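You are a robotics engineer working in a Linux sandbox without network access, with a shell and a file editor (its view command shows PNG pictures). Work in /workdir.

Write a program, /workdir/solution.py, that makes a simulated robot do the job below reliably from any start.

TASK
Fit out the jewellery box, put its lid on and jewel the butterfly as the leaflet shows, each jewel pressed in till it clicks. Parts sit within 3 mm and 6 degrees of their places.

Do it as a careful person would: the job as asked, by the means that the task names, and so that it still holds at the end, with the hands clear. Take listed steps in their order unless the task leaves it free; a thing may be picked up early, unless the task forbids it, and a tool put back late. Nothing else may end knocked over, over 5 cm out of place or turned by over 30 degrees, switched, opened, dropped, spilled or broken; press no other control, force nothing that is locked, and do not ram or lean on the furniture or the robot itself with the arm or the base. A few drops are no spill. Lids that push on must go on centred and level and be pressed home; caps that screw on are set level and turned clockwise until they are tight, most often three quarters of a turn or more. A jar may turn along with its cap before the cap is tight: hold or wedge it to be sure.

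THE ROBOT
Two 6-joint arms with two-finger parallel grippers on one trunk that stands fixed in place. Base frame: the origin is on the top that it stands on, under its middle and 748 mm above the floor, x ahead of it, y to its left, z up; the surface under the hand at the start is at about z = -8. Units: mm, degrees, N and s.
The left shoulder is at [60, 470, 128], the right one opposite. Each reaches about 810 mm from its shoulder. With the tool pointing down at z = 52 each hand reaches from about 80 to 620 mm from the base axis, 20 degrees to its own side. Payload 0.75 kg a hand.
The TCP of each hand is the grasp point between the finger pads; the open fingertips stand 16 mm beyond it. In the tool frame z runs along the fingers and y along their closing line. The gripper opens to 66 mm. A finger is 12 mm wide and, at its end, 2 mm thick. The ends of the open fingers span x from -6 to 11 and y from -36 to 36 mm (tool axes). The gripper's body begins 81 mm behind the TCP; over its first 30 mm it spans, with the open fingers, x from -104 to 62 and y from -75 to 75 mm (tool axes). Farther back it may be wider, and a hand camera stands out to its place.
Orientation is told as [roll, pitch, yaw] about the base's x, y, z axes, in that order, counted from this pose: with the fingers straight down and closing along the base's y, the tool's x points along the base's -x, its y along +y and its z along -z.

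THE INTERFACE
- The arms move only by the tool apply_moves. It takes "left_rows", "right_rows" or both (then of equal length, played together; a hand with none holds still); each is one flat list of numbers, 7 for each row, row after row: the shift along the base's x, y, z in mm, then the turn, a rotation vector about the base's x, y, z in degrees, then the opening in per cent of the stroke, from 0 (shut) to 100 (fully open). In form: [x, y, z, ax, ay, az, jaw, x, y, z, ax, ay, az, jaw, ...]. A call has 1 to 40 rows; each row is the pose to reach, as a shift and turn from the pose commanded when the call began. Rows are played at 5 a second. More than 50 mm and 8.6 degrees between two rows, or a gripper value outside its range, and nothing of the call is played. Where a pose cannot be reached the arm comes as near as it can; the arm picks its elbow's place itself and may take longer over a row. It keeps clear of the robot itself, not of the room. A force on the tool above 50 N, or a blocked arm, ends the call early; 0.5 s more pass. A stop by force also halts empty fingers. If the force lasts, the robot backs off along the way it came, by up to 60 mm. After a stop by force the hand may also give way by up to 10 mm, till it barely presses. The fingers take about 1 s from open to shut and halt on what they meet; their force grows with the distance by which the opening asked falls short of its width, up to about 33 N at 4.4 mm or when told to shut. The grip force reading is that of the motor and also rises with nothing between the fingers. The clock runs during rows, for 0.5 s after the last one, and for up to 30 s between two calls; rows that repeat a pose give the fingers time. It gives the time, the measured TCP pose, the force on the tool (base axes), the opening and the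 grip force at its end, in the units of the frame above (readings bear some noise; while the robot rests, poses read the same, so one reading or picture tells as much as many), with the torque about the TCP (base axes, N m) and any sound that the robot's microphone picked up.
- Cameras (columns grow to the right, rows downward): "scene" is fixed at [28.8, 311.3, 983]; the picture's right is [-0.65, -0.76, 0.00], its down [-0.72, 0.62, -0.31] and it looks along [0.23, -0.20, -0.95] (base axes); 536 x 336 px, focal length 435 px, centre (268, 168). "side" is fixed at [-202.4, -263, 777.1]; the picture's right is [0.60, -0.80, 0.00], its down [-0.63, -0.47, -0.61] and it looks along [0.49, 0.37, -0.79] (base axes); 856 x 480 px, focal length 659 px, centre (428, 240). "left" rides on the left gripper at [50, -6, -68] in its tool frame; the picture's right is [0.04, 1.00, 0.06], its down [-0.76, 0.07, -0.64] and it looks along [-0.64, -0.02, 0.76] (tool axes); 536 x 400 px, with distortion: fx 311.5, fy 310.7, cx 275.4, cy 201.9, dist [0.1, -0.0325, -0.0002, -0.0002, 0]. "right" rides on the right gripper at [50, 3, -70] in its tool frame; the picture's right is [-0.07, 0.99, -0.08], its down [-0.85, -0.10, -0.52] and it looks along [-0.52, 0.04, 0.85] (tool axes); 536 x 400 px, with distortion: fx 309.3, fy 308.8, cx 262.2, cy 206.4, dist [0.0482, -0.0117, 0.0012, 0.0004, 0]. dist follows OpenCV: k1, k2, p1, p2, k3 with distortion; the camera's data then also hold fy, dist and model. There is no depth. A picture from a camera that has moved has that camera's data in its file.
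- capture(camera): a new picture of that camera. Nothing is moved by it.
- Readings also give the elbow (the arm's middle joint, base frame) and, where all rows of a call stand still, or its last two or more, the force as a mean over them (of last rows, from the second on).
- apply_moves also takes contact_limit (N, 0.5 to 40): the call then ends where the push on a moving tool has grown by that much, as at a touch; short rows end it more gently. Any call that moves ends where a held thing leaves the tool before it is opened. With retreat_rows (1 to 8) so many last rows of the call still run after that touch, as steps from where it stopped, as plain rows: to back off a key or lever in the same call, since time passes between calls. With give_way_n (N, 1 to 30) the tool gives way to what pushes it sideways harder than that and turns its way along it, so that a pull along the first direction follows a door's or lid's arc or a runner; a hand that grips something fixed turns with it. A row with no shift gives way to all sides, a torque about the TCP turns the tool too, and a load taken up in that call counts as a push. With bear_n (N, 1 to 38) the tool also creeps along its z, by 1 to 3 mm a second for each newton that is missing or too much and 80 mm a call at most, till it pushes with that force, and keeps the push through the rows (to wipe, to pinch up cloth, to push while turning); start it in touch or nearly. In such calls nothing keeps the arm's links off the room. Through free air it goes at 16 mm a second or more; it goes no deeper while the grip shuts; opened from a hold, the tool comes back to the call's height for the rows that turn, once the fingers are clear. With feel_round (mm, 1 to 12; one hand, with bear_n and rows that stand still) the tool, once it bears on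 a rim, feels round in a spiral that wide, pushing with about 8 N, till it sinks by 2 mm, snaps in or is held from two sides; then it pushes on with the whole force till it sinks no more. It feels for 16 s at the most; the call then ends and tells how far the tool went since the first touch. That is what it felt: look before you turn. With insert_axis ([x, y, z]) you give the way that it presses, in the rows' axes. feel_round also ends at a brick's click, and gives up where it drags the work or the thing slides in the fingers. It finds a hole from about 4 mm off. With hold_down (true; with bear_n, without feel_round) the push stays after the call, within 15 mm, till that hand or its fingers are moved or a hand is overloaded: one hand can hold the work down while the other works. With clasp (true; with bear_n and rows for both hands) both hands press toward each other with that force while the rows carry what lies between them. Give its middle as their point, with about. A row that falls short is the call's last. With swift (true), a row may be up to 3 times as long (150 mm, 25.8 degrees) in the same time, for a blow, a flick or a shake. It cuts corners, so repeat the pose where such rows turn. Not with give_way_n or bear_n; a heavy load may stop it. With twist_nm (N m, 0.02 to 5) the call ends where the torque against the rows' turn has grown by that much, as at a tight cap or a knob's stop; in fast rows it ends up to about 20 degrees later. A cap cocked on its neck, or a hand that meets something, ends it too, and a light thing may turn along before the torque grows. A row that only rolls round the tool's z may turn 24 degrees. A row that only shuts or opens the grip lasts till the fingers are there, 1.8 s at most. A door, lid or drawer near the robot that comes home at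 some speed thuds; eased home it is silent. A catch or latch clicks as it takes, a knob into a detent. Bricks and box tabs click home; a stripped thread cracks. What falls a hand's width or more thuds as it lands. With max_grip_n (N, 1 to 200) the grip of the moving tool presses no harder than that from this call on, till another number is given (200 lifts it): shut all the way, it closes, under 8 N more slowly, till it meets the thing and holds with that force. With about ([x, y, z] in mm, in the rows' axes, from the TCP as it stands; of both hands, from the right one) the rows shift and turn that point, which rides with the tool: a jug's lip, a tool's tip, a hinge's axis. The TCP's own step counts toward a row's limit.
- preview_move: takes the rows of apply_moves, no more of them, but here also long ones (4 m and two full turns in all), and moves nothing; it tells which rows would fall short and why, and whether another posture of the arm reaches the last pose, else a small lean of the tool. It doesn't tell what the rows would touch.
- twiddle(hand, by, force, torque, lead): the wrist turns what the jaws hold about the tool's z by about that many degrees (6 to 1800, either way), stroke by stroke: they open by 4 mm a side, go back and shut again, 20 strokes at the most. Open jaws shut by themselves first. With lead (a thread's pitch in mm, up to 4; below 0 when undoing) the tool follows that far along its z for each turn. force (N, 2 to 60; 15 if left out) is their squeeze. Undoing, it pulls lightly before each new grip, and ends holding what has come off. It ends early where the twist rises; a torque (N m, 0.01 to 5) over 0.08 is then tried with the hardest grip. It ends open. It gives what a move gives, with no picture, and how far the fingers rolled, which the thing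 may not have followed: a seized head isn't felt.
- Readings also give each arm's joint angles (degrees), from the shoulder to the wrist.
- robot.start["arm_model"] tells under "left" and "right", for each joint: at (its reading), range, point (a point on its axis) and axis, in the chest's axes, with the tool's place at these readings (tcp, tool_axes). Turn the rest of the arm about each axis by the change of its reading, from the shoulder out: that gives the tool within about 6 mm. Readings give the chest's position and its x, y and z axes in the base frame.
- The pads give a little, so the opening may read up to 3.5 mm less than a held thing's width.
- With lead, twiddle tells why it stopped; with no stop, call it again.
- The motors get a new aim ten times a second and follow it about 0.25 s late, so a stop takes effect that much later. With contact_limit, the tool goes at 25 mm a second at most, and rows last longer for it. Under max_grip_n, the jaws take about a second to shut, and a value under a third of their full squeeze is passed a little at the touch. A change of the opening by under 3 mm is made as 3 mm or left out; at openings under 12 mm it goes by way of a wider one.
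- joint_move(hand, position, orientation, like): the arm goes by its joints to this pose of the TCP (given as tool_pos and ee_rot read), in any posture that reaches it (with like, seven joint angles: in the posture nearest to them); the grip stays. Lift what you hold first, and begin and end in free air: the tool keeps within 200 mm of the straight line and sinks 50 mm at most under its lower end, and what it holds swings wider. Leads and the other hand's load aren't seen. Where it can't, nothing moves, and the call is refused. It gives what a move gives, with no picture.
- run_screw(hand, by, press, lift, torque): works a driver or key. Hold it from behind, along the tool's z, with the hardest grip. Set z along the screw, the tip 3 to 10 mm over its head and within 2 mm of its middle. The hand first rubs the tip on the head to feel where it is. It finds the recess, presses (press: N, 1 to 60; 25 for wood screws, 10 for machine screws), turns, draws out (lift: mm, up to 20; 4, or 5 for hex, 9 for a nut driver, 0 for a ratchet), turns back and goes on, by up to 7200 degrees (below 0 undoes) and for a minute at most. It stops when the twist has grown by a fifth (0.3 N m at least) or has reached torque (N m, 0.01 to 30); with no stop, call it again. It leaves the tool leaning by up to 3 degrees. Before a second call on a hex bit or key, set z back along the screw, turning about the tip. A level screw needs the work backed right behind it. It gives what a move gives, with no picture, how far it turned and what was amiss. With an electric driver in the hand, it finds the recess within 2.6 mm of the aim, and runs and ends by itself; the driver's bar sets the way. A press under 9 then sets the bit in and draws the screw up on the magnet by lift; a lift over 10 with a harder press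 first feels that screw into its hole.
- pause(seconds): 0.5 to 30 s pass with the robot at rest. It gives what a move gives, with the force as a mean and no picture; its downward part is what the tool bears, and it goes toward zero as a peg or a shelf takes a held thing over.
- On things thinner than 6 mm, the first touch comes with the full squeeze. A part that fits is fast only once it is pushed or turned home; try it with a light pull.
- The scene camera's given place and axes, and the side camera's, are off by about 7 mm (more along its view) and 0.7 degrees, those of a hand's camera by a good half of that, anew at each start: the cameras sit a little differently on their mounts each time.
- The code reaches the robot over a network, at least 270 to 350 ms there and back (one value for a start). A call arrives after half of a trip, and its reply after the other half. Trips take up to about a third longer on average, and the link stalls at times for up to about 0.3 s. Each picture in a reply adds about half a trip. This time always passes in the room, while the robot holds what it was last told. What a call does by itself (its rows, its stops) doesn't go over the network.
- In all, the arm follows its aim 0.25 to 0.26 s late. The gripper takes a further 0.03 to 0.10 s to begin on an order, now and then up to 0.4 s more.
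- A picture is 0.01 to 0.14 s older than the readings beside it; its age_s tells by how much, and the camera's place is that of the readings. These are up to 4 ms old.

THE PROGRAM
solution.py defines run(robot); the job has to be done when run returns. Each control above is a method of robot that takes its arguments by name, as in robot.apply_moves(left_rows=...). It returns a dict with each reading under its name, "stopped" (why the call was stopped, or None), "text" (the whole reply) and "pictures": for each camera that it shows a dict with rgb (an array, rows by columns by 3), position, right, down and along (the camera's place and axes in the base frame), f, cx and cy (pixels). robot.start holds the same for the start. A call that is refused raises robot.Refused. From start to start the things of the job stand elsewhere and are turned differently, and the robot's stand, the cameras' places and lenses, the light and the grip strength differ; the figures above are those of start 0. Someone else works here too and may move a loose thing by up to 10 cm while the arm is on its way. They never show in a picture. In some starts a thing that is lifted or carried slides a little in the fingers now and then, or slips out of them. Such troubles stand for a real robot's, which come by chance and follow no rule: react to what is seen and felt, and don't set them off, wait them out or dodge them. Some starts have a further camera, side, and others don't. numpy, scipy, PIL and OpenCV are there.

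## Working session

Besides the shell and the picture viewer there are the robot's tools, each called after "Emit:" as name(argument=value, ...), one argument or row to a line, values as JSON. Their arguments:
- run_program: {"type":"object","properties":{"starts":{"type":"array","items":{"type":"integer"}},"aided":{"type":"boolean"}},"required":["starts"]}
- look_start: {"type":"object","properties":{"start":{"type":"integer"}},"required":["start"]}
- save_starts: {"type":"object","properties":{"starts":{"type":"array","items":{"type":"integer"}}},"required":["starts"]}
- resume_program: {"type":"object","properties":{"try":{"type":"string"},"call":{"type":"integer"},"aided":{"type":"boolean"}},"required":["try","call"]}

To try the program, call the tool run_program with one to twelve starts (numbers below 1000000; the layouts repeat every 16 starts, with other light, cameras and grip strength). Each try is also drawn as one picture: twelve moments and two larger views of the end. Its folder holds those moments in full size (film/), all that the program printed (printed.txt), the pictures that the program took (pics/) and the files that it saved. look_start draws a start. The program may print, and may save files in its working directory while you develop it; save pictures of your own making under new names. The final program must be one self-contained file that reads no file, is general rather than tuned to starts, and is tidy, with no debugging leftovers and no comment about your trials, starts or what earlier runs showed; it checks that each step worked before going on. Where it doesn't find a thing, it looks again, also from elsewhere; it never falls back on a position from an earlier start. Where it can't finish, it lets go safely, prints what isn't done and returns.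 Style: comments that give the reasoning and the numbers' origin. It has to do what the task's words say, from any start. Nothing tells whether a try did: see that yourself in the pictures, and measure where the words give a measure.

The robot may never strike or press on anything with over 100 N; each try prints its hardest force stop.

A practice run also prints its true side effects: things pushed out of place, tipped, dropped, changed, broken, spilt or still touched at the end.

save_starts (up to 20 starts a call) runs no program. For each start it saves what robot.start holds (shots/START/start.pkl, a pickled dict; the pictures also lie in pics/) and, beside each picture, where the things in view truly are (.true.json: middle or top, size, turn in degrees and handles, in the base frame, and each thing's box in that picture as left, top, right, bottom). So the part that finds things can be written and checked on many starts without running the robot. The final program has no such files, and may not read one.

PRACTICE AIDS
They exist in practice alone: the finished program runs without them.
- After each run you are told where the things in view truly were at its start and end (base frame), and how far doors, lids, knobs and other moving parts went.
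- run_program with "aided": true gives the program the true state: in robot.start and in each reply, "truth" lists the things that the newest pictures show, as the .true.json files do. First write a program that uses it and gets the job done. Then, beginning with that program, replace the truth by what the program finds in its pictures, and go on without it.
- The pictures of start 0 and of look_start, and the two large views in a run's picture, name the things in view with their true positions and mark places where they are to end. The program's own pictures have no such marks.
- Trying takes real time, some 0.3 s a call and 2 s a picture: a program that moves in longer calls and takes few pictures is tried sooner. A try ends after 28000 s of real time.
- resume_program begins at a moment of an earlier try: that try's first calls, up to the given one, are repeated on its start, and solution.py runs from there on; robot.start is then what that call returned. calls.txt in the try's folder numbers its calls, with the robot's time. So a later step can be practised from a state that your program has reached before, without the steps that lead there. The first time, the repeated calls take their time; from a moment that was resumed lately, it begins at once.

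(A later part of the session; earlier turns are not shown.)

```bash
cd /workdir && awk '/===== 1 /,0' runs/023_start90/notes.txt | cut -c1-220 | head -150
```

```text
161 410s ===== 1 short divider
166 424s inspect left True ['short div'] [357.2 -47.7  23. ] y88 t0 TRUE short div [356 -45  24] y88 t0 
166 424s plan left lean -10 at [-22.   0.   4.] cost 2.49 open 14.00 direct 0.1s
170 434s track short divider 3 True 0.96/54 [-0.7 -0.2  0.2 -0.  -0.  -0.1]
172 437s track short divider 1 True 1.00/58 [ 0.1 -0.1  0.  -0.  -0.  -0. ]
175 444s lower from [ 0.1 -0.6  1.9] to [-0.3  0.   0.1] push 0.10
177 445s check_hold gap 2.70 1.00/27 [ 0.3 -0.   0.1 -0.   0.2 -0.3]  slid [0.7 0.1 0.2] [-0.   0.3 -0.3] TRUE short div [355 -45  25] y88 t0
180 454s check_hold gap 2.70 0.77/20 [ 0.   0.  -0.   0.   0.   0.1]  slid [0.7 0.1 0.2] [-0.   0.3 -0.2] TRUE short div [219 158 121] y-175 t5
180 454s track box 3 True 0.96/132 [ 0.1 -0.2  0.4  0.   0.   0. ]
182 458s check_hold gap 2.70 0.81/21 [ 0.   0.   0.1  0.   0.1 -0. ]  slid [0.7 0.1 0.3] [-0.   0.4 -0.2] TRUE short div [219 156  82] y-175 t4
182 458s track box 1 True 0.98/83 [ 0.   0.3 -0.1  0.   0.   0.1]
193 488s lower from [-0.4 -0.9 13.2] to [ 0.4 -0.6  0.5] push 21.40
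196 492s press push 15.20 off [-0.3 -1.3  0.5] clicks 0
203 507s track box 3 True 0.91/458 [ 0.1 -0.6 -0.5 -0.   0.  -0.2]
203 507s in_box 1.00/136 [-0.  -0.6  0.5  0.   0.1  0. ]
203 507s inspect left True ['short div'] [218.2 153.2  22.1] y5 t0 TRUE short div [215 156  23] y-175 t0 off [-0.  -0.6  0.5  0.   0.1  0. ]
203 507s MARK 
203 507s ===== 2 short divider
208 527s inspect left True ['short div'] [326.5 -46.7  23.2] y88 t0 TRUE short div [326 -44  24] y88 t0 
208 527s plan left lean 0 at [-22.   0.   4.] cost 2.70 open 14.00 direct 0.1s
212 535s track short divider 3 True 0.98/55 [ 0.4 -0.1  0.2  0.  -0.  -0.1]
214 538s track short divider 1 True 0.98/57 [-0.   0.3 -0.   0.  -0.   0.1]
218 548s lower from [-0.2  0.3 -1.7] to [-0.2  0.3 -1.7] push 4.30
220 550s check_hold gap 2.70 0.97/30 [-0.5 -0.  -0.3 -0.  -0.5 -0.1]  slid [-0.4  0.  -2.2] [-0.  -0.6 -0.1] TRUE short div [325 -43  24] y88 t0
223 559s check_hold gap 2.70 0.81/25 [ 0.   0.  -0.2 -0.   0.2 -0. ]  slid [-0.3  0.  -2.3] [-0.  -0.4 -0.1] TRUE short div [214 213 117] y-175 t4
223 559s track box 3 True 0.92/80 [-9.4 -0.3  0.5  0.   0.   0.1]
225 562s check_hold gap 2.70 0.75/24 [-0.2 -0.4 -3.2 -0.2 -2.9  0.5]  slid [-0.8 -0.6 -6.7] [-0.2 -3.3  0.3] TRUE short div [204 214  81] y-175 t4
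225 562s track box 1 True 0.72/34 [-0.3 -0.2 -0.1 -0.   0.   0.1]
231 583s check_hold gap 2.70 0.38/11 [-0.   0.2 -4.4  0.1  0.5  1.1] UNSEEN slid [-0.8 -0.6 -6.7] [-0.2 -3.3  0.3] TRUE short div [200 213 108] y-174 t20
231 583s track box 3 True 0.87/65 [-0.9 -0.3  0.3  0.   0.   0.5]
233 586s check_hold gap 2.70 0.67/10 [-0.   0.1 -1.2 -0.   1.8  4. ] UNSEEN slid [-0.8 -0.6 -6.7] [-0.2 -3.3  0.3] TRUE short div [199 213  71] y-174 t20
233 586s track box 1 True 0.80/32 [-0.   0.2 -0.2  0.   0.   0.1]
233 586s TROUBLE the short divider has shifted in the fingers
236 593s check_hold gap 2.70 0.76/13 [-0.   0.1 -1.1 -0.   1.4  3.3]  slid [-0.7 -1.8 -7.2] [-0.1 -1.9  3.6] TRUE short div [366 127  32] y-119 t21
242 605s lower from [5.6 0.2 9.4] to [1.  1.  1.8] push 16.00
251 622s inspect left True ['short div'] [368.8 129.6  11.9] y64 t0 TRUE short div [366 133  13] y-116 t0 
251 622s plan left lean 0 at [-22.   0.   4.] cost 0.26 open 14.00 direct 0.1s
255 630s track short divider 3 True 1.00/54 [-0.2 -0.4  0.2  0.   0.   0.1]
257 633s track short divider 1 True 0.96/54 [ 0.1 -0.2  0.  -0.   0.  -0.1]
259 639s lower from [-1.1 -0.3  0.4] to [-1.1 -0.3  0.4] push 5.10
261 640s check_hold gap 2.70 1.00/28 [-0.2  0.  -0.2 -0.  -0.2 -0.1]  slid [1.  0.1 0.2] [-0.  -0.1 -0.1] TRUE short div [366 133  13] y-116 t1
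264 646s check_hold gap 2.70 0.89/25 [ 0.  -0.  -0.1 -0.   0.  -0. ]  slid [1.  0.1 0.2] [-0.  -0.1 -0.1] TRUE short div [203 215 120] y-174 t4
264 646s track box 3 True 0.91/81 [-0.4 -0.4 -0.   0.   0.  -0.2]
266 650s check_hold gap 2.70 0.96/27 [ 0.  -0.  -0.  -0.   0.1 -0. ]  slid [1.  0.  0.2] [-0.   0.  -0.1] TRUE short div [203 213  81] y-174 t4
266 650s track box 1 True 0.86/43 [-0.6  0.  -0.2  0.   0.  -0. ]
272 668s check_hold gap 2.70 0.75/15 [-0.   0.1 -1.   0.   1.   2.4]  slid [ 1.1 -0.8 -0.4] [0.  1.  2.2] TRUE short div [199 212 115] y-174 t10
272 668s track box 3 True 0.93/83 [ 0.4 -0.   0.2  0.   0.   0.1]
274 671s check_hold gap 2.70 0.84/16 [-0.   0.  -0.1  0.   0.   0.1]  slid [ 1.1 -0.8 -0.5] [0.  1.  2.3] TRUE short div [201 213  76] y-172 t9
274 671s track box 1 True 0.83/44 [ 0.   0.2 -0.1  0.   0.   0. ]
282 697s check_hold gap 2.70 0.71/10 [-0.   0.1 -1.2  0.   1.3  2.7] UNSEEN slid [ 1.1 -0.8 -0.5] [0.  1.  2.3] TRUE short div [197 213 112] y-172 t21
282 697s track box 3 True 0.79/74 [ 0.2 -0.1 -0.1  0.   0.   0. ]
284 700s check_hold gap 2.70 0.71/10 [-0.   0.1 -1.3  0.   1.3  2.7] UNSEEN slid [ 1.1 -0.8 -0.5] [0.  1.  2.3] TRUE short div [197 212  73] y-172 t21
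284 700s track box 1 True 0.85/44 [ 0.5  0.2  0.  -0.   0.  -0. ]
284 700s TROUBLE the short divider has shifted in the fingers
287 707s check_hold gap 2.70 0.80/12 [-0.   0.  -1.2  0.   1.   2.2]  slid [ 1.3 -1.5 -1.3] [0.  2.1 4.5] TRUE short div [365 128  33] y-117 t23
294 721s lower from [ 5.5 -1.2  8.2] to [ 2.6  0.2 -0.7] push 16.60
303 738s inspect left True ['short div'] [368.1 128.3  11.6] y65 t1 TRUE short div [365 132  13] y-115 t0 
303 738s plan left lean 0 at [-22.   0.   4.] cost 0.35 open 14.00 direct 0.1s
307 747s track short divider 3 True 1.00/54 [0.2 0.7 0.2 0.  0.  0.1]
309 750s track short divider 1 True 0.98/55 [-0.2 -0.3  0.  -0.   0.  -0. ]
313 761s lower from [-0.2 -0.   0.8] to [-0.2 -0.   0.8] push 5.30
315 762s check_hold gap 2.70 1.00/28 [ 0.   0.  -0.2  0.   0.  -0.1]  slid [0.2 0.1 0.7] [ 0.   0.1 -0.1] TRUE short div [365 132  13] y-115 t1
318 768s check_hold gap 2.70 0.86/24 [ 0.  -0.  -0.2 -0.   0.1 -0. ]  slid [0.2 0.1 0.5] [-0.   0.2 -0.2] TRUE short div [203 214 121] y-174 t5
318 768s track box 3 True 0.91/83 [-0.2 -0.2  0.1  0.   0.   0. ]
320 772s check_hold gap 2.70 0.93/26 [ 0.  -0.  -0.2 -0.   0.1 -0. ]  slid [0.2 0.1 0.4] [-0.   0.3 -0.2] TRUE short div [203 212  82] y-174 t4
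320 772s track box 1 True 0.82/42 [-0.1  0.2 -0.1  0.   0.   0.1]
326 790s check_hold gap 2.70 0.80/16 [-0.   0.1 -1.1  0.   1.   2.5]  slid [ 0.4 -0.8 -0.3] [-0.   1.3  2.3] TRUE short div [200 212 115] y-174 t11
326 790s track box 3 True 0.86/78 [-0.7 -0.4 -0.   0.   0.  -0.2]
328 793s check_hold gap 2.70 0.75/15 [ 0.  -0.  -0.1 -0.   0.   0. ]  slid [ 0.4 -0.8 -0.4] [-0.   1.3  2.3] TRUE short div [200 213  76] y-172 t9
328 793s track box 1 True 0.86/44 [ 0.8  0.3  0.1 -0.   0.   0.2]
334 814s check_hold gap 2.70 0.62/10 [ 0.  -0.   1.1 -0.   0.6  1.5] UNSEEN slid [ 0.4 -0.8 -0.4] [-0.   1.3  2.3] TRUE short div [198 213 112] y-172 t21
334 814s track box 3 True 0.79/75 [ 0.1 -0.8  0.1  0.   0.   0. ]
336 817s check_hold gap 2.70 0.56/9 [-0.   0.1 -1.3  0.   1.4  2.8] UNSEEN slid [ 0.4 -0.8 -0.4] [-0.   1.3  2.3] TRUE short div [197 212  73] y-172 t21
336 817s track box 1 True 0.88/44 [-0.4  0.4 -0.1  0.   0.   0. ]
336 817s TROUBLE the short divider has shifted in the fingers
339 824s check_hold gap 2.70 0.71/12 [-0.   0.1 -1.3  0.   1.   2.2]  slid [ 0.6 -1.6 -1.4] [0.  2.4 4.5] TRUE short div [365 128  32] y-118 t22
346 837s lower from [ 5.9 -0.9  8.9] to [ 2.3  0.6 -0.5] push 16.50
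355 854s inspect left True ['short div'] [368.  128.1  11.8] y65 t0 TRUE short div [365 132  13] y-115 t0 
355 854s plan left lean 0 at [-22.   0.   4.] cost 0.30 open 14.00 direct 0.1s
359 863s track short divider 3 True 0.98/53 [ 0.1 -0.1  0.2  0.   0.   0.1]
361 866s track short divider 1 True 0.98/55 [ 0.1 -0.2  0.  -0.   0.  -0. ]
364 874s lower from [ 0.3 -0.6  0.8] to [ 0.3 -0.6  0.8] push 4.60
366 875s check_hold gap 2.70 1.00/28 [ 0.1  0.  -0.1 -0.   0.1 -0.2]  slid [-0.2  0.1  0.7] [-0.   0.3 -0.2] TRUE short div [365 132  13] y-115 t1
369 882s check_hold gap 2.70 0.83/25 [ 0.  -0.  -0.2 -0.   0.1  0. ]  slid [-0.1  0.1  0.6] [-0.   0.4 -0.2] TRUE short div [202 212 121] y-174 t5
369 882s track box 3 True 0.95/87 [-0.  -0.1  0.   0.   0.   0. ]
371 885s check_hold gap 2.70 0.93/28 [ 0.  -0.  -0.2 -0.   0.1 -0. ]  slid [-0.1  0.   0.4] [-0.   0.5 -0.2] TRUE short div [202 213  80] y-174 t4
371 885s track box 1 True 0.86/43 [-1.  -0.2 -0.1  0.   0.  -0.2]
377 906s check_hold gap 2.70 0.23/7 [ 0.   0.  -0.8  0.   0.   0.1] UNSEEN slid [-0.1  0.   0.4] [-0.   0.5 -0.2] TRUE short div [197 212 112] y-174 t21
377 906s track box 3 True 0.92/83 [ 0.1 -0.   0.2  0.   0.   0.3]
379 910s check_hold gap 2.70 0.33/10 [ 0.1 -0.2  5.  -0.1  0.7 -1.9] UNSEEN slid [-0.1  0.   0.4] [-0.   0.5 -0.2] TRUE short div [197 213  73] y-174 t21
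379 910s track box 1 True 0.85/44 [-0.7  0.2 -0.1  0.   0.  -0.1]
379 910s TROUBLE the short divider has shifted in the fingers
382 917s check_hold gap 2.70 0.17/5 [-0.  -0.2  0.  -0.  -0.6  0.7] UNSEEN slid [-0.1  0.   0.4] [-0.   0.5 -0.2] TRUE short div [365 128  33] y-119 t23
389 930s lower from [ 7.  -0.8  8.7] to [ 1.3  1.3 -2.7] push 16.60
398 948s inspect left True ['short div'] [370.7 127.7  11.7] y60 t0 TRUE short div [368 132  13] y-119 t0 
398 948s plan left lean 0 at [-22.   0.   4.] cost 0.20 open 14.00 direct 0.1s
402 957s track short divider 3 True 1.00/56 [0.1 0.5 0.3 0.  0.  0. ]
404 960s track short divider 1 True 0.98/55 [-0.2 -0.4 -0.  -0.   0.   0. ]
408 970s lower from [-0.2  0.1 -0.2] to [-0.2  0.1 -0.2] push 4.20
410 972s check_hold gap 2.70 0.96/27 [-0.1  0.  -0.2  0.  -0.  -0. ]  slid [ 0.1  0.  -0.3] [ 0.   0.2 -0. ] TRUE short div [368 132  13] y-119 t0
413 978s check_hold gap 2.70 0.82/23 [ 0.  -0.  -0.2 -0.   0.1 -0.1]  slid [ 0.1  0.1 -0.5] [-0.   0.3 -0.1] TRUE short div [201 212 122] y-174 t4
413 978s track box 3 True 0.92/84 [ 0.9 -0.4  0.1  0.   0.   0.1]
415 982s check_hold gap 2.70 0.96/27 [ 0.  -0.  -0.1 -0.   0.  -0. ]  slid [ 0.1  0.1 -0.6] [-0.   0.3 -0.1] TRUE short div [201 212  81] y-174 t4
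415 982s track box 1 True 0.81/42 [-1.6 -0.  -0.1  0.   0.  -0.2]
421 1002s check_hold gap 2.70 0.25/7 [ 0.   0.  -0.7  0.   0.1  0.2] UNSEEN slid [ 0.1  0.1 -0.6] [-0.   0.3 -0.1] TRUE short div [196 211 113] y-174 t21
421 1002s track box 3 True 0.92/82 [ 0.5  0.1 -0.1  0.   0.   0.4]
423 1006s check_hold gap 2.70 0.21/8 [ 0.1  0.2  0.2  0.   0.2 -1.7] UNSEEN slid [ 0.1  0.1 -0.6] [-0.   0.3 -0.1] TRUE short div [195 211  74] y-174 t21
423 1006s track box 1 True 0.76/39 [-0.7 -0.  -0.   0.   0.  -0. ]
423 1006s TROUBLE the short divider has shifted in the fingers
426 1012s check_hold gap 2.70 0.19/5 [-0.  -0.2  0.2 -0.1 -0.7  0.6] UNSEEN slid [ 0.1  0.1 -0.6] [-0.   0.3 -0.1] TRUE short div [367 130  33] y-119 t23
433 1026s lower from [ 6.1 -0.1  8.5] to [ 2.8  1.  -2.8] push 17.00
442 1045s inspect left True ['short div'] [369.4 126.7  11.8] y60 t0 TRUE short div [366 131  13] y-120 t0 
442 1045s plan left lean 0 at [-22.   0.   4.] cost 0.30 open 14.00 direct 0.1s
446 1054s track short divider 3 True 1.00/56 [-0.2  0.1  0.3  0.   0.   0. ]
448 1056s track short divider 1 True 0.97/56 [ 0.  -0.1  0.  -0.   0.   0. ]
450 1062s lower from [-0.4 -1.6 -1.8] to [-0.4 -1.6 -1.8] push 1.40
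452 1063s check_hold gap 2.70 0.97/28 [ 0.1 -0.  -0.  -0.   0.2 -0.1]  slid [ 0.6  0.  -1.7] [-0.   0.3 -0.1] TRUE short div [365 132  13] y-119 t0
455 1070s check_hold gap 2.70 0.83/24 [-0.  -0.  -0.3 -0.  -0.1 -0. ]  slid [ 0.5  0.  -2. ] [-0.   0.3 -0.2] TRUE short div [202 213 119] y-174 t4
455 1070s track box 3 True 0.87/76 [ 1.  -0.1  0.5  0.   0.  -0.1]
457 1073s check_hold gap 2.70 0.76/22 [ 0.  -0.  -0.2 -0.   0.1  0. ]  slid [ 0.6  0.  -2.2] [-0.   0.4 -0.2] TRUE short div [200 212  81] y-174 t4
457 1073s track box 1 True 0.78/39 [-1.6 -0.2 -0.3  0.   0.  -0.1]
463 1094s check_hold gap 2.70 0.25/7 [-0.   0.  -0.2  0.   0.1  0.4] UNSEEN slid [ 0.6  0.  -2.2] [-0.   0.4 -0.2] TRUE short div [195 211 113] y-174 t21
463 1094s track box 3 True 0.88/78 [ 0.7  1.  -0.7  0.   0.   0.2]
465 1097s check_hold gap 2.70 0.30/9 [ 0.1 -0.2  4.9 -0.1  0.7 -1.7] UNSEEN slid [ 0.6  0.  -2.2] [-0.   0.4 -0.2] TRUE short div [196 213  73] y-174 t21
465 1097s track box 1 True 0.86/43 [-1.  -0.7  0.1 -0.  -0.  -0.3]
465 1097s TROUBLE the short divider has shifted in the fingers
468 1104s check_hold gap 2.70 0.32/6 [ 0.  -0.   0.4  0.   1.3  3. ] UNSEEN slid [ 0.6  0.  -2.2] [-0.   0.4 -0.2] TRUE short div [366 130  33] y-120 t23
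475 1118s lower from [ 6.4 -0.3  9.2] to [ 3.4  1.5 -2.4] push 15.70
480 1130s MARK end
```

```bash
cd /workdir && cat src/80_fit* src/70_plan*
```

```text
# ---------------------------------------------------------------------------------------------
# The job.
# ---------------------------------------------------------------------------------------------

class Fitter(Planner):
    """Picks the parts up, carries them and seats them."""

    def pick(self, arm, part, grasp, opening):
        def goal(back=0.0):
            return shifted(part.pose @ grasp.pose @ pose(Z * min(18 - back, 0)), up * min(back, 18))

        # The hand comes along its fingers, which keeps the part in the picture. The last stretch leads down in their
        # plane, so that neither brushes it.
        across = (part.pose @ grasp.pose)[:3, 1]
        up = unit(Z - across * across[2])
        self.travel(arm, self.lifted(arm, goal(40)))
        arm.jaws(opening)
        for back, doubt in ((40, 3), (22, 1)):
            arm.glide(goal(back), step=20)
            if not part.track([arm.look()], doubt, 0.5):
                raise Trouble(f"the {part.name} is no longer where it was")
        arm.settle(goal(18), 1.0)
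        arm.glide(goal(), step=4, learn=False)
        arm.lower(goal(), 1.5)
        if arm.over(goal()) > 2.5:
            raise Trouble(f"the fingers met something on their way to the {part.name}")
        # The jaws centre and align the part; along their faces it stays as it is.
        off = pose_twist(inverse(arm.tool()) @ goal()) * (1, 0, 1, 0, 1, 0)
        arm.jaws(0)
        if not 0.45 * grasp.width < arm.gap < grasp.width + 2:
            arm.jaws(opening)
            raise Trouble(f"the fingers missed the {part.name}")
        arm.load, arm.grasp, arm.hold = part, grasp, twist_pose(off) @ inverse(grasp.pose)
        part.pressed = part.jammed = arm.hold_seen = False
        self.check_hold(arm, arm.look())
        arm.glide(shifted(arm.tool(), Z * 35), step=6)

    def check_hold(self, arm, view):
        """See how the load sits in the fingers; it may have slid. False if that cannot be made out."""
        part, grip = arm.load, inverse(arm.hold) @ pose(TIP - 4 * Z)
        if arm.gap < 0.3 * arm.grasp.width:
            raise Trouble(f"the {part.name} has slipped out")
        fit = best_fit([part.in_hand(view, grip, not arm.hold_seen)], 0.85 * part.least_share)
        if fit:
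            part.pose, arm.hold, arm.hold_seen = fit.pose, inverse(arm.tool()) @ fit.pose, True
        return bool(fit)

    def let_go(self, arm, opening):
        arm.load.pose = arm.tool() @ arm.hold
        arm.load = None
        arm.jaws(opening)
        arm.glide(self.lifted(arm, arm.tool()))

    def set_down(self, arm):
        part = arm.load
        station = self.at_table(arm, part, arm.grasp, self.free_spot(arm, part))
        if station.pose is None:
            raise Trouble(f"there is no room to set the {part.name} down")
        self.travel(arm, shifted(station.pose @ inverse(arm.hold), Z * 25))
        self.check_hold(arm, arm.look())
        T = station.pose @ inverse(arm.hold)
        arm.glide(shifted(T, Z * 6), step=6)
        arm.lower(T, min(self.table + 2 - apply(T, TIP)[2], -4))
        if part in self.dividers:
            arm.bear(10)             # in case it has swivelled in the fingers, this stands it on its whole edge
        arm.bear(0)
        self.let_go(arm, station.opening)

    def press(self, arm, part):
        """Push harder step by step, up to the part's force or a step beyond its click."""
        try:
            for force in np.arange(8, part.press + 1, 4):
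                clicked = arm.clicked
                arm.bear(force)
                # At a reading of 50 N the robot stops and backs off, which would pull at a part that it holds.
                if clicked or (arm.load and arm.push > 38):
                    break
            arm.bear(4)          # with no push left at all, the arm might pull
        except Trouble as trouble:
            print(trouble)

    def seat(self, arm):
        def goal(stage, nudge=(0, 0, 0)):
            return host.pose @ seat @ shifted(stage, nudge) @ inverse(arm.hold)

        def aim(height, doubt):
            if norm(pose_twist(arm.hold @ arm.grasp.pose)[3:]) > 15 or not arm.reaches(goal(part.way_in[0][0])):
                raise Trouble(f"the {part.name} has swivelled in the fingers")
            self.travel(arm, goal(part.way_in[0][0], Z * height))
            view = arm.look()
            known = self.check_hold(arm, view)
            # The lid fills the picture, so it goes by the last sight of the box and by touch.
            if part is not self.lid and not host.track([view.without([part])], doubt) and doubt > 1:
                host.lost = True
                raise Trouble(f"the {host.name} is no longer where it was")
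            return known

        part, host = arm.load, arm.load.host
        station = self.at_seat(arm, part, arm.grasp, part.symmetry)
        if station.pose is None:
            raise Trouble(f"the seat of the {part.name} is out of reach")
        seat = inverse(host.pose) @ shifted(station.pose, -Z * part.drop)
        for tries, nudge in enumerate(part.nudges):
            if not any([aim(45, 3), aim(6, 1)]) and tries:
                raise Trouble(f"the {part.name} has shifted in the fingers")
            way = [[goal(stage, nudge) for stage in stretch] for stretch in part.way_in]
            end = shifted(way[-1][-1], Z * (part.drop - part.way_in[-1][-1][2, 3]))
            if part.drop:
                end[2, 3] = (station.pose @ arm.grasp.pose)[2, 3]
            arm.glide(way[0][0], step=3)
            arm.settle(way[0][0])
            arm.clicked = False
            for stretch in way:
                arm.glide(*stretch, step=1.7, learn=False)
                if arm.over(stretch[-1]) > 6:
                    break
            else:
                arm.lower(end, 1 if part.drop else -5)
            if -4.5 < arm.over(end) < part.guided:
                if not part.drop:
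                    self.press(arm, part)
                self.let_go(arm, station.opening)
                part.pressed = arm.clicked or part not in self.jewels
                return
            arm.glide(shifted(arm.tool(), Z * (8 - arm.over(way[0][0]))), step=4)
        host.lost = part is self.lid
        raise Trouble(f"the {part.name} does not go in")

    def push_home(self, part):
        """Press on top of a part in its seat with the tips of the shut fingers, and feel whether it is down."""
        def goal(height=0.0, side=1):
            return shifted(host.pose @ place, Z * (height - part.drop) + side * astray)

        host, arm, top = part.host, self.nearer_arm(part.pose[:3, 3]), Grasp(Z * part.hull[:, 2].max(), 90, 0, -5)
        astray = (part.pose - host.pose @ part.seat)[:3, 3] * (X + Y) * (part is self.pad)
        station = self.at_seat(arm, part, top, range(0, 360, 30))
        if station.pose is None:
            raise Trouble(f"the {part.name} is out of reach")
        place = inverse(host.pose) @ station.pose @ top.pose
        self.travel(arm, self.lifted(arm, goal()))
        arm.jaws(0)
        arm.glide(goal(45), step=20)
        if not host.track([arm.look().without([part])], 3):
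            raise Trouble(f"the {host.name} is no longer where it was")
        arm.glide(goal(9), step=8)
        arm.settle(goal(9), 1.0)
        arm.clicked = False
        arm.lower(goal())
        self.press(arm, part)
        part.pressed = arm.clicked if part in self.jewels else arm.over(goal()) < 4
        part.jammed = not part.pressed
        if astray.any():
            arm.glide(goal(arm.over(goal()) - 3, side=-1), step=1, learn=False)       # drags it to its middle
        arm.glide(self.lifted(arm, arm.tool()))

    def carry(self, part):
        """Take a part to its seat, or else to a place on the table from which that can be done."""
        arm, grasp, start, direct = self.plan(part)
        part.pose = start.pose
        self.pick(arm, part, grasp, start.opening)
        if not direct:
            return self.set_down(arm)
        try:
            self.seat(arm)
        except Trouble as trouble:
            if part is self.lid or not part.host.lost:
                raise
            print(f"{trouble}; looking again")
            self.locate(part.host, arm)
            self.seat(arm)

    def recover(self):
        """After a mishap: get the hand empty and clear."""
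        arm = self.working
        if arm.load and arm.gap < 0.3 * arm.grasp.width:
            arm.load.pose = arm.tool() @ arm.hold
            arm.load.lost, arm.load = True, None
        self.travel(arm, self.lifted(arm, arm.tool()))
        if arm.load:
            self.set_down(arm)

    def fit(self, kind, host, seat):
        """Bring a part of this kind to its seat. True once it is seen there, pressed home."""
        troubles = 0
        for _ in range(14):
            try:
                if troubles:
                    self.recover()
                if host.lost:
                    self.locate(host, self.nearer_arm(host.pose[:3, 3]))
                part = self.fetch(kind, host, seat)
                if host.lost:
                    continue
                off = np.abs(part.off_seat())
                if part.jammed or (off > np.maximum(part.leeway, part.in_seat)).any():
                    self.carry(part)
                elif not part.pressed or (off > part.leeway).any():
                    self.push_home(part)
                else:
                    host.guests.append(part)
                    return True
            except (Trouble, self.robot.Refused) as trouble:
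                print(f"{trouble}; looking again")
                troubles += 1
                if troubles > 5:
                    break
        return False

    def steps(self):
        """(kind, host, seat) in the leaflet's order. The pad goes in the middle cell on the clasp's side."""
        standing = FLOOR + DIVIDER_TOP
        steps = [("long divider", self.box, pose(Z * standing))]
        steps += [("short divider", self.box, pose((x, 0, standing), rot_z(90))) for x in (SLOT_X, -SLOT_X)]
        steps += [("ring pad", self.box, pose((0, -(INNER_Y + DIVIDER_HALF) / 2, FLOOR + PAD_HALVES[2]))),
                  ("lid", self.box, pose(Z * LID_ON_BOX))]
        return steps + [(kind, self.lid, pose(hole + Z * BEZEL))
                        for kind, pair in zip(JEWELS, LID_HOLES.reshape(-1, 2, 3)) for hole in pair]

    def prepare(self, kind):
        """Look at what the step for this kind of part goes by."""
        if self.box.pose is None:
            self.calibrate()
            self.find_clasp()
        if kind in self.lid.kinds:
            self.box.lost = True
        if not self.jewels or (self.lid.done and not self.lid.guests):
            self.take_stock()

    def withdraw(self):
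        """Get the hands empty and out of the way."""
        for _ in range(3):
            try:
                if self.working:
                    self.recover()
                return self.park()
            except (Trouble, self.robot.Refused) as trouble:
                print(trouble)


def run(robot):
    fitter = Fitter(robot)
    steps = fitter.steps()
    try:
        while steps:
            fitter.prepare(steps[0][0])
            if not fitter.fit(*steps[0]):
                break
            steps.pop(0)
    except (Trouble, robot.Refused) as trouble:
        print(trouble)
    fitter.withdraw()
    print("Not fitted: " + ", ".join(kind for kind, _, _ in steps) if steps else "All parts are fitted.")

# ---------------------------------------------------------------------------------------------
# Choosing hand and grip. Costs are in points; setting a part down to take it anew costs REGRASP.
# ---------------------------------------------------------------------------------------------

REGRASP = 30.0
Station = namedtuple("Station", "cost pose opening")       # a part's pose, and how far the fingers open there


class Planner(Stock):
    """Finds the cheapest way for a part to its seat: at once, or by way of the table."""

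    def strain(self, arm, T):
        """The cost of an awkward posture."""
        lean, slant = angle_between(T[:3, 2], -Z), abs(90 - angle_between(T[:3, 1], Z))
        margin = arm.margin(shifted(T, Z * 20)) if lean < 46 and slant < 30 else -1
        return 0.25 * lean + 0.4 * slant + 1.5 * max(12 - margin, 0) if margin > 0 else np.inf

    def best_station(self, arm, part, grasp, options, limit=np.inf):
        """Of some (cost, pose) for a part, that where the hand has the easiest posture and the most room."""
        best = Station(np.inf, None, None)
        for cost, T in sorted(((cost + self.strain(arm, T @ grasp.pose), T) for cost, T in options if cost < limit),
                              key=lambda option: option[0]):
            for slack, fine in ((5, 0), (2.5, 4)):
                if cost + fine < min(best.cost, limit):
                    gaps = self.hand_gaps(T @ grasp.pose, grasp.width + 2 * slack, part)
                    total = cost + fine + 0.6 * ((6 - gaps).clip(0) ** 2).sum()
                    if total < best.cost and gaps.min() > -2:
                        best = Station(total, T, grasp.width + 2 * slack)
        return best

    def at_seat(self, arm, part, grasp, turns):
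        """The best way to get to a part's seat. The nearer the camera is to the host's middle, the more it sees."""
        seats = [shifted(part.seat, Z * part.drop) @ pose(R=rot_z(yaw)) for yaw in turns]
        options = [(0.1 * norm(apply(T @ grasp.pose, 30 * X)[:2]), part.host.pose @ T) for T in seats]
        return self.best_station(arm, part, grasp, options if abs(grasp.lean) <= part.most_lean else [])

    def at_table(self, arm, part, grasp, spot, limit=np.inf):
        """The best way to set a part down at a spot, as nearly upright as the grip allows."""
        options = []
        for lean in range(-45, 46, 5):
            R = hand_turn(0, Y * lean) @ grasp.pose[:3, :3].T
            cost = REGRASP * (1 + part.turns_left(angle_between(R[:, 2], Z)))
            place = (*spot, self.table - (part.hull @ R[2]).min())
            for T in [pose(place, rot_z(yaw) @ R) for yaw in range(0, 360, 20) if cost < limit]:
                outline = np.vstack([part.hull * share for share in (0.25, 0.5, 0.75, 1)])
                options.append((cost + ((12 - self.gaps(apply(T, outline), part)).clip(0) ** 2).sum(), T))
        return self.best_station(arm, part, grasp, options, limit)

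    def free_spot(self, arm, part):
        """A clear place on the table that both this hand and the one nearer to the seat can reach."""
        seat = (part.host.pose @ part.seat)[:3, 3]
        places = grid(range(130, 400, 10), range(-400, 660, 10), [self.table + 8])
        room = np.min([norm(places) - TRUNK_RADIUS] + [thing.distances(places).min(1) for thing in self.placed(part)], 0)
        cost = 0.03 * (norm(part.hull[:, :2]).max() + 50 - room).clip(0) ** 2 + 0.03 * norm(places - part.pose[:3, 3])
        for user in (arm, self.nearer_arm(seat)):
            # With the fingers straight down an arm reaches from 170 to 585 mm.
            cost += 0.01 * (np.abs(norm((places - user.shoulder)[:, :2]) - 380) - 140).clip(0) ** 2
        return places[cost.argmin(), :2]

    def plan(self, part):
        """The hand, the grip and the station for picking a part up."""
        grasps = part.grasps()
        seatings = {(arm, grasp): self.at_seat(arm, part, grasp, part.symmetry).cost
                    for arm in self.arms for grasp in grasps}
        easiest = min(seatings.values())
        if easiest == np.inf:
            raise Trouble(f"no hand reaches the seat of the {part.name}")
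        best, choice = np.inf, None
        for arm in self.arms:
            spot = self.free_spot(arm, part)
            for grasp in sorted(grasps, key=lambda grasp: abs(grasp.lean)):
                start = self.best_station(arm, part, grasp, [(grasp.cost, T) for T in part.alike(part.pose)], best)
                if start.cost < best:
                    onward = seatings[arm, grasp] - easiest
                    onward = min(onward, self.at_table(arm, part, grasp, spot, min(onward, best - start.cost)).cost)
                    if start.cost + onward < best:
                        best, choice = start.cost + onward, (arm, grasp, start, onward == seatings[arm, grasp] - easiest)
        if not choice:
            raise Trouble(f"no hand can get at the {part.name}")
        return choice
```

```bash
cd /workdir && awk '/===== 5 /,0' runs/023_start74/notes.txt | cut -c1-230 | head -130; grep take_stock runs/023_start74/notes.txt | cut -c1-400
```

```text
378 898s ===== 5 small pink jewel
383 918s inspect left True ['small pin'] [252.4  36.7   7.9] y0 t0 TRUE small pin [250  39   9] y-36 t0 
383 918s plan left lean 0 at [ 0.   0.  -1.7] cost 0.00 open 28.00 direct 0.5s
387 927s track jewel 3 True 1.00/49 [-0.  -0.2  0.9 -0.  -0.  -0. ]
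389 930s track jewel 1 True 1.00/49 [ 0.2 -0.   0.2  0.  -0.   0. ]
391 935s lower from [-0.6 -0.6  0.6] to [-0.6 -0.6  0.6] push 5.00
393 937s check_hold gap 16.20 0.95/19 [-0.3  0.  -0.   0.   0.1  0. ]  slid [0.3 0.  0.5] [0.  0.2 0. ] TRUE small pin [251  39   9] y-36 t1
396 943s check_hold gap 16.20 1.00/21 [-0.  -0.   0.2  0.  -0.   0. ]  slid [0.2 0.  0.7] [0.  0.1 0. ] TRUE small pin [236 157 121] y-32 t1
396 943s track lid 3 True 0.98/119 [ 0.1 -0.7 -0.3  0.  -0.   0.2]
398 946s check_hold gap 16.20 0.95/20 [ 0.  -0.  -0.1  0.   0.1  0. ]  slid [ 0.3 -0.   0.6] [0.  0.2 0. ] TRUE small pin [236 157  80] y-32 t1
398 946s track lid 1 True 0.88/83 [-0.2  0.4  0.1 -0.  -0.  -0.1]
410 972s lower from [-0.2 -0.7  9.6] to [-1.8 -0.5  4.6] push 19.70
413 978s check_hold gap 16.20 0.95/20 [ 0.   0.  -0.2  0.   0.  -0. ]  slid [ 0.3 -0.   0.4] [0.  0.2 0. ] TRUE small pin [235 156 118] y-32 t1
413 978s track lid 3 True 0.95/115 [ 0.5 -0.8  0.1 -0.  -0.   0.1]
415 981s check_hold gap 16.20 1.00/21 [ 0.  -0.1 -0.  -0.   0.1  0. ]  slid [ 0.3 -0.1  0.4] [0.  0.3 0. ] TRUE small pin [236 155  78] y-32 t1
415 981s track lid 1 True 0.87/78 [ 0.3 -0.3  0.1 -0.  -0.  -0. ]
421 991s heard: snap
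421 991s lower from [0.5 0.6 7.9] to [ 0.2 -0.  -0.2] push 19.10
423 994s press push 12.00 off [-0.3  0.  -0.3] clicks 1
430 1006s track lid 3 True 0.96/296 [ 0.2 -0.  -0.2 -0.  -0.  -0.1]
430 1006s inspect left True ['small pin'] [240.  153.7  63.6] y0 t0 TRUE small pin [236 156  63] y-33 t0 off [-0.3  0.3  1.3 -0.   0.  -4.4]
430 1006s MARK 
430 1006s ===== 6 small pink jewel
435 1022s inspect right FAILED ['small pin'] [439.2 -34.6  13.2] y0 t0 TRUE large tea [296  49  10] y-174 t0 
439 1033s inspect right FAILED ['small pin', 'small tea', 'small blu', 'large tea', 'large pur'] [ 241.6 -327.    13.2] y0 t0 TRUE small pin [ 280 -227    9] y153 t123 
444 1052s inspect left True ['large tea', 'large pur'] [415.4  25.2   8.3] y-180 t180 TRUE large tea [296  49  10] y-174 t0 
449 1071s inspect right FAILED ['small pin', 'small tea', 'small blu', 'large tea', 'large pur'] [ 271.9 -284.6   13.2] y0 t0 TRUE small pin [ 280 -227    9] y153 t123 
453 1082s inspect right FAILED ['small pin', 'small tea', 'small blu', 'large tea', 'large pur'] [ 281.9 -345.1   13.2] y0 t0 TRUE small pin [ 280 -227    9] y153 t123 
458 1102s inspect right FAILED ['small pin', 'small tea', 'small blu', 'large tea', 'large pur'] [417.1 -28.5  13.2] y0 t0 TRUE large tea [296  49  10] y-174 t0 
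462 1116s inspect right FAILED ['small pin', 'small tea', 'small blu', 'large tea', 'large pur'] [ 352.5 -327.    13.2] y0 t0 TRUE small pin [ 280 -227    9] y153 t123 
466 1129s inspect right FAILED ['small pin', 'small tea', 'small blu', 'large tea', 'large pur'] [ 314.2 -258.4   13.2] y0 t0 TRUE small pin [ 280 -227    9] y153 t123 
484 1173s take_stock board [280.6 -86.7  -1.4] y-93 t0 [209 -42]2 [ 245 -169]2 [ 203 -167]1 [251 -44]1 [296  46]2 [169  30]2 [207 -84]1 [ 247 -126]1 [413  -1]5 [421  26]1 [158 247]5 [404  24]5 [477  26]2 [239 176]5 [ 324 -346]5 [ 
488 1184s inspect right FAILED ['small pin'] [ 346.5 -346.5   13.2] y0 t0 TRUE small pin [ 280 -227    9] y153 t123 
493 1203s inspect left FAILED ['small pin', 'small tea', 'small blu', 'large tea', 'large pur'] [413.   -1.7  13.2] y0 t0 TRUE large tea [296  49  10] y-174 t0 
497 1215s inspect left FAILED ['small pin', 'small tea', 'small blu', 'large tea', 'large pur'] [158.6 247.3  65.3] y0 t0 TRUE small pin [236 156  63] y-33 t0 
501 1226s inspect left True ['small pin', 'small tea', 'small blu'] [414.4  21.9  15.3] y140 t129 TRUE large tea [296  49  10] y-174 t0 
501 1226s TROUBLE no hand can get at the jewel
506 1240s inspect left True ['small pin', 'small tea', 'small blu'] [415.3  23.   15.1] y179 t136 TRUE large tea [296  49  10] y-174 t0 
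506 1240s plan left lean 150 at [-1.1  0.   2. ] cost 46.04 open 28.00 VIA TABLE 1.2s
510 1252s track jewel 3 True 0.67/47 [-1.7 -0.7  0.   0.  -0.   0.6]
512 1255s track jewel 1 True 0.70/51 [-0.5 -1.4  0.1 -0.  -0.  -0.1]
515 1263s lower from [-6.4 -2.4  1. ] to [-6.4 -2.4  1. ] push 2.50
517 1266s TROUBLE the fingers missed the jewel
523 1278s inspect left FAILED ['small pin', 'small tea', 'small blu'] [413.   20.9  15.2] y33 t136 TRUE large tea [296  49  10] y-174 t0 
527 1288s inspect left FAILED ['small pin', 'small tea', 'small blu', 'large tea', 'large pur'] [239.3 176.7  65.3] y0 t0 TRUE small pin [236 156  63] y-33 t0 
532 1308s inspect right FAILED ['small pin', 'small tea', 'small blu', 'large tea', 'large pur'] [ 324.3 -346.5   13.2] y0 t0 TRUE small pin [ 280 -227    9] y153 t123 
537 1323s inspect left FAILED ['small pin', 'small tea', 'small blu', 'large tea', 'large pur'] [271.5 156.5  65.3] y0 t0 TRUE small pin [236 156  63] y-33 t0 
554 1361s take_stock board [280.5 -87.   -1.2] y-93 t0 [209 -42]2 [ 245 -169]2 [ 203 -167]1 [251 -44]1 [296  46]2 [169  30]2 [207 -84]1 [ 247 -126]1 [429  24]1 [ 310 -294]5 [481  26]2 [433 -52]5 [455 -60]2 [419  -3]5 [217 114]5 [ 
558 1372s inspect right FAILED ['small pin'] [ 352.5 -310.2   13.2] y0 t0 TRUE small pin [ 280 -227    9] y153 t123 
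562 1384s inspect right FAILED ['small pin', 'small tea', 'small blu', 'large tea', 'large pur'] [ 310.2 -294.1   13.2] y0 t0 TRUE small pin [ 280 -227    9] y153 t123 
566 1395s inspect right FAILED ['small pin', 'small tea', 'small blu', 'large tea', 'large pur'] [433.2 -52.1  13.2] y0 t0 TRUE large tea [296  49  10] y-174 t0 
571 1420s inspect left FAILED ['small pin', 'small tea', 'small blu', 'large tea', 'large pur'] [419.1  -3.7  13.2] y0 t0 TRUE large tea [296  49  10] y-174 t0 
575 1431s inspect left FAILED ['small pin', 'small tea', 'small blu', 'large tea', 'large pur'] [217.1 114.2  65.3] y0 t0 TRUE small pin [236 156  63] y-33 t0 
579 1442s inspect left FAILED ['small pin', 'small tea', 'small blu', 'large tea', 'large pur'] [158.6 209.   65.3] y0 t0 TRUE small pin [236 156  63] y-33 t0 
624 1522s take_stock board [280.5 -86.5  -1.5] y-93 t0 [210 -44]5 [ 246 -169]5 [252 -44]5 [299  46]5 [ 202 -167]5 [170  30]5 [ 246 -126]5 [208 -84]5 [ 399 -366]5 [ 389 -403]5 [ 349 -259]5 [206 249]5 [ 280 -229]5 [ 264 -326]5 [426 
629 1550s inspect left True ['small tea'] [210.1 -41.1  12.9] y-0 t0 TRUE small tea [208 -39  14] y71 t0 
634 1568s inspect right True ['small tea'] [ 248.  -169.    12.5] y-0 t0 TRUE small tea [ 245 -167   14] y-24 t0 
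639 1586s inspect left True ['large pur'] [252.  -43.2  12.9] y-0 t0 TRUE large pur [250 -41  15] y21 t0 
643 1599s inspect left True ['large tea'] [299.1  46.    7.9] y0 t0 TRUE large tea [296  49  10] y-174 t0 
648 1616s inspect right True ['large pur'] [ 205.9 -167.1   12.6] y-0 t0 TRUE large pur [ 203 -165   15] y110 t0 
653 1634s inspect left True ['large tea'] [170.   30.7   7.8] y0 t0 TRUE large tea [167  32  10] y-16 t0 
658 1652s inspect right True ['small blu'] [ 248.7 -127.1   13. ] y0 t0 TRUE small blu [ 247 -125   14] y-124 t0 
663 1671s inspect left True ['small blu'] [208.  -82.8  13. ] y-0 t0 TRUE small blu [206 -81  14] y-5 t0 
668 1691s inspect right FAILED ['small pin', 'small tea', 'small blu', 'large tea', 'large pur'] [ 399.9 -366.9   13.2] y0 t0 TRUE small pin [ 280 -227    9] y153 t123 
672 1702s inspect right FAILED ['small pin', 'small tea', 'small blu', 'large tea', 'large pur'] [ 389.8 -403.2   13.2] y0 t0 TRUE small pin [ 280 -227    9] y153 t123 
676 1717s inspect right FAILED ['small pin', 'small tea', 'small blu', 'large tea', 'large pur'] [ 349.5 -260.    13.2] y0 t0 TRUE small pin [ 280 -227    9] y153 t123 
681 1734s inspect left FAILED ['small pin', 'small tea', 'small blu', 'large tea', 'large pur'] [207.  249.3  65.3] y0 t0 TRUE small pin [236 156  63] y-33 t0 
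686 1749s inspect right FAILED ['small pin', 'small tea', 'small blu', 'large tea', 'large pur'] [ 280.9 -229.7   13.2] y0 t0 TRUE small pin [ 280 -227    9] y153 t123 
690 1760s inspect right FAILED ['small pin', 'small tea', 'small blu', 'large tea', 'large pur'] [ 264.8 -326.5   13.2] y0 t0 TRUE small pin [ 280 -227    9] y153 t123 
695 1778s inspect left True ['small pin', 'small tea', 'small blu'] [434.9 176.9  17.3] y-180 t180 TRUE large tea [296  49  10] y-174 t0 
695 1778s plan left lean 135 at [-2.  0.  2.] cost 11.25 open 28.00 VIA TABLE 1.1s
700 1802s track jewel 3 True 0.52/42 [ 4.9  3.1  0.8  0.  -0.  -0. ]
702 1805s track jewel 1 FAILED 0.46/37 [-2.5 -0.8 -0.4  0.  -0.   0. ]
702 1805s TROUBLE the jewel is no longer where it was
708 1820s inspect left FAILED ['small pin', 'small tea', 'small blu'] [439.7 180.   18.1] y-120 t180 TRUE large tea [296  49  10] y-174 t0 
712 1834s inspect left FAILED ['small pin', 'small tea', 'small blu', 'large tea', 'large pur'] [355.5 -46.2  13.2] y0 t0 TRUE large pur [250 -41  15] y21 t0 
717 1853s inspect right FAILED ['small pin', 'small tea', 'small blu', 'large tea', 'large pur'] [ 438.2 -374.9   13.2] y0 t0 TRUE small pin [ 280 -227    9] y153 t123 
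735 1897s take_stock board [280.7 -87.   -1.3] y-93 t0 [209 -42]2 [ 245 -169]2 [ 203 -167]1 [251 -44]1 [296  46]2 [169  30]2 [207 -84]1 [ 247 -128]1 [467 -56]2 [263 202]5 [196 172]5 [481  12]1 [296 -88]5 [326 -46]5 [443  26]1 [475
740 1916s inspect left FAILED ['small pin'] [481.6  12.4  13.2] y0 t0 TRUE large tea [296  49  10] y-174 t0 
744 1924s track lid 3 True 0.91/279 [ 0.2  0.2  0.  -0.  -0.   0. ]
744 1924s inspect left FAILED ['small pin', 'small tea', 'small blu', 'large tea', 'large pur'] [263.6 203.1  65.3] y0 t0 TRUE small pin [236 156  63] y-33 t0 off [ 26.9 -12.4   3.   -0.    0.   -4.4]
748 1934s inspect left FAILED ['small pin', 'small tea', 'small blu', 'large tea', 'large pur'] [196.9 172.7  65.3] y0 t0 TRUE small pin [236 156  63] y-33 t0 
753 1949s inspect right FAILED ['small pin', 'small tea', 'small blu', 'large tea', 'large pur'] [296.1 -88.4  13.2] y0 t0 TRUE small blu [ 247 -125   14] y-124 t0 
758 1971s inspect left FAILED ['small pin', 'small tea', 'small blu', 'large tea', 'large pur'] [326.3 -46.1  13.2] y0 t0 TRUE large pur [250 -41  15] y21 t0 
763 1988s inspect left True ['small pin', 'small tea', 'small blu'] [498.5 209.9  16.4] y140 t131 TRUE large tea [296  49  10] y-174 t0 
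763 1988s plan left lean -130 at [2.3 0.  2. ] cost 18.91 open 28.00 VIA TABLE 0.9s
767 2001s track jewel 3 True 0.56/35 [ 5.2 -5.3  0.5 -0.  -0.   0. ]
769 2004s track jewel 1 FAILED 0.40/24 [-0.1 -1.2 -0.   0.  -0.   0. ]
769 2004s TROUBLE the jewel is no longer where it was
775 2015s inspect left True ['small pin', 'small tea', 'small blu'] [490.9 195.5  18.5] y120 t125 TRUE large tea [296  49  10] y-174 t0 
775 2015s plan left lean 85 at [-4.   0.  -0.3] cost 18.20 open 28.00 VIA TABLE 1.0s
779 2030s track jewel 3 FAILED 0.46/33 [-1.1  1.2 -0.1 -0.  -0.   0.2]
779 2030s TROUBLE the jewel is no longer where it was
785 2042s inspect left True ['small pin', 'small tea', 'small blu'] [500.3 199.6  16.2] y140 t135 TRUE large tea [296  49  10] y-174 t0 
785 2042s plan left lean -130 at [2.3 0.  2. ] cost 10.98 open 28.00 VIA TABLE 1.4s
789 2054s track jewel 3 True 0.57/36 [ 2.4 -2.8  0.1  0.   0.  -0. ]
791 2057s track jewel 1 True 0.59/37 [ 0.6 -1.   0.1  0.   0.   0. ]
802 2092s lower from [-10.2  22.4  19.3] to [-11.7  22.8  17. ] push 25.70
802 2092s TROUBLE the fingers met something on their way to the jewel
804 2099s MARK end
118 310s take_stock board [280.  -86.4  -1.5] y-93 t0; long divider [296.  -87.   23.6] y85 t0; short divider [357.8 -47.8  23.5] y87 t0; short divider [327.7 -46.4  23.7] y88 t0 [298  46]2 [209 -41]2 [ 245 -170]2 [251 -41]1 [169  28]2 [ 203 -170]1 [251  36]1 [ 247 -128]1 [207 -84]1 [ 271 -285]5 [ 279 -229]5 [ 314 -253]5 [479  83]2 [501   2]1
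378 898s take_stock board [280.5 -86.6  -1.3] y-93 t0 [209 -40]2 [169  31]2 [ 203 -167]1 [ 245 -167]2 [298  46]2 [249 -44]1 [251  36]1 [207 -82]1 [ 247 -127]1 [ 241 -326]5 [419  27]5 [ 271 -284]5 [ 281 -345]5 [439 -34]1 [417 -28]5 [ 352 -326]5 [433 -48]1 [ 314 -258]5
484 1173s take_stock board [280.6 -86.7  -1.4] y-93 t0 [209 -42]2 [ 245 -169]2 [ 203 -167]1 [251 -44]1 [296  46]2 [169  30]2 [207 -84]1 [ 247 -126]1 [413  -1]5 [421  26]1 [158 247]5 [404  24]5 [477  26]2 [239 176]5 [ 324 -346]5 [ 346 -346]1 [271 156]5
554 1361s take_stock board [280.5 -87.   -1.2] y-93 t0 [209 -42]2 [ 245 -169]2 [ 203 -167]1 [251 -44]1 [296  46]2 [169  30]2 [207 -84]1 [ 247 -126]1 [429  24]1 [ 310 -294]5 [481  26]2 [433 -52]5 [455 -60]2 [419  -3]5 [217 114]5 [ 352 -310]1 [158 208]5
624 1522s take_stock board [280.5 -86.5  -1.5] y-93 t0 [210 -44]5 [ 246 -169]5 [252 -44]5 [299  46]5 [ 202 -167]5 [170  30]5 [ 246 -126]5 [208 -84]5 [ 399 -366]5 [ 389 -403]5 [ 349 -259]5 [206 249]5 [ 280 -229]5 [ 264 -326]5 [426 165]5 [355 -46]5 [ 438 -374]5
735 1897s take_stock board [280.7 -87.   -1.3] y-93 t0 [209 -42]2 [ 245 -169]2 [ 203 -167]1 [251 -44]1 [296  46]2 [169  30]2 [207 -84]1 [ 247 -128]1 [467 -56]2 [263 202]5 [196 172]5 [481  12]1 [296 -88]5 [326 -46]5 [443  26]1 [475  30]1 [487 210]5
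```

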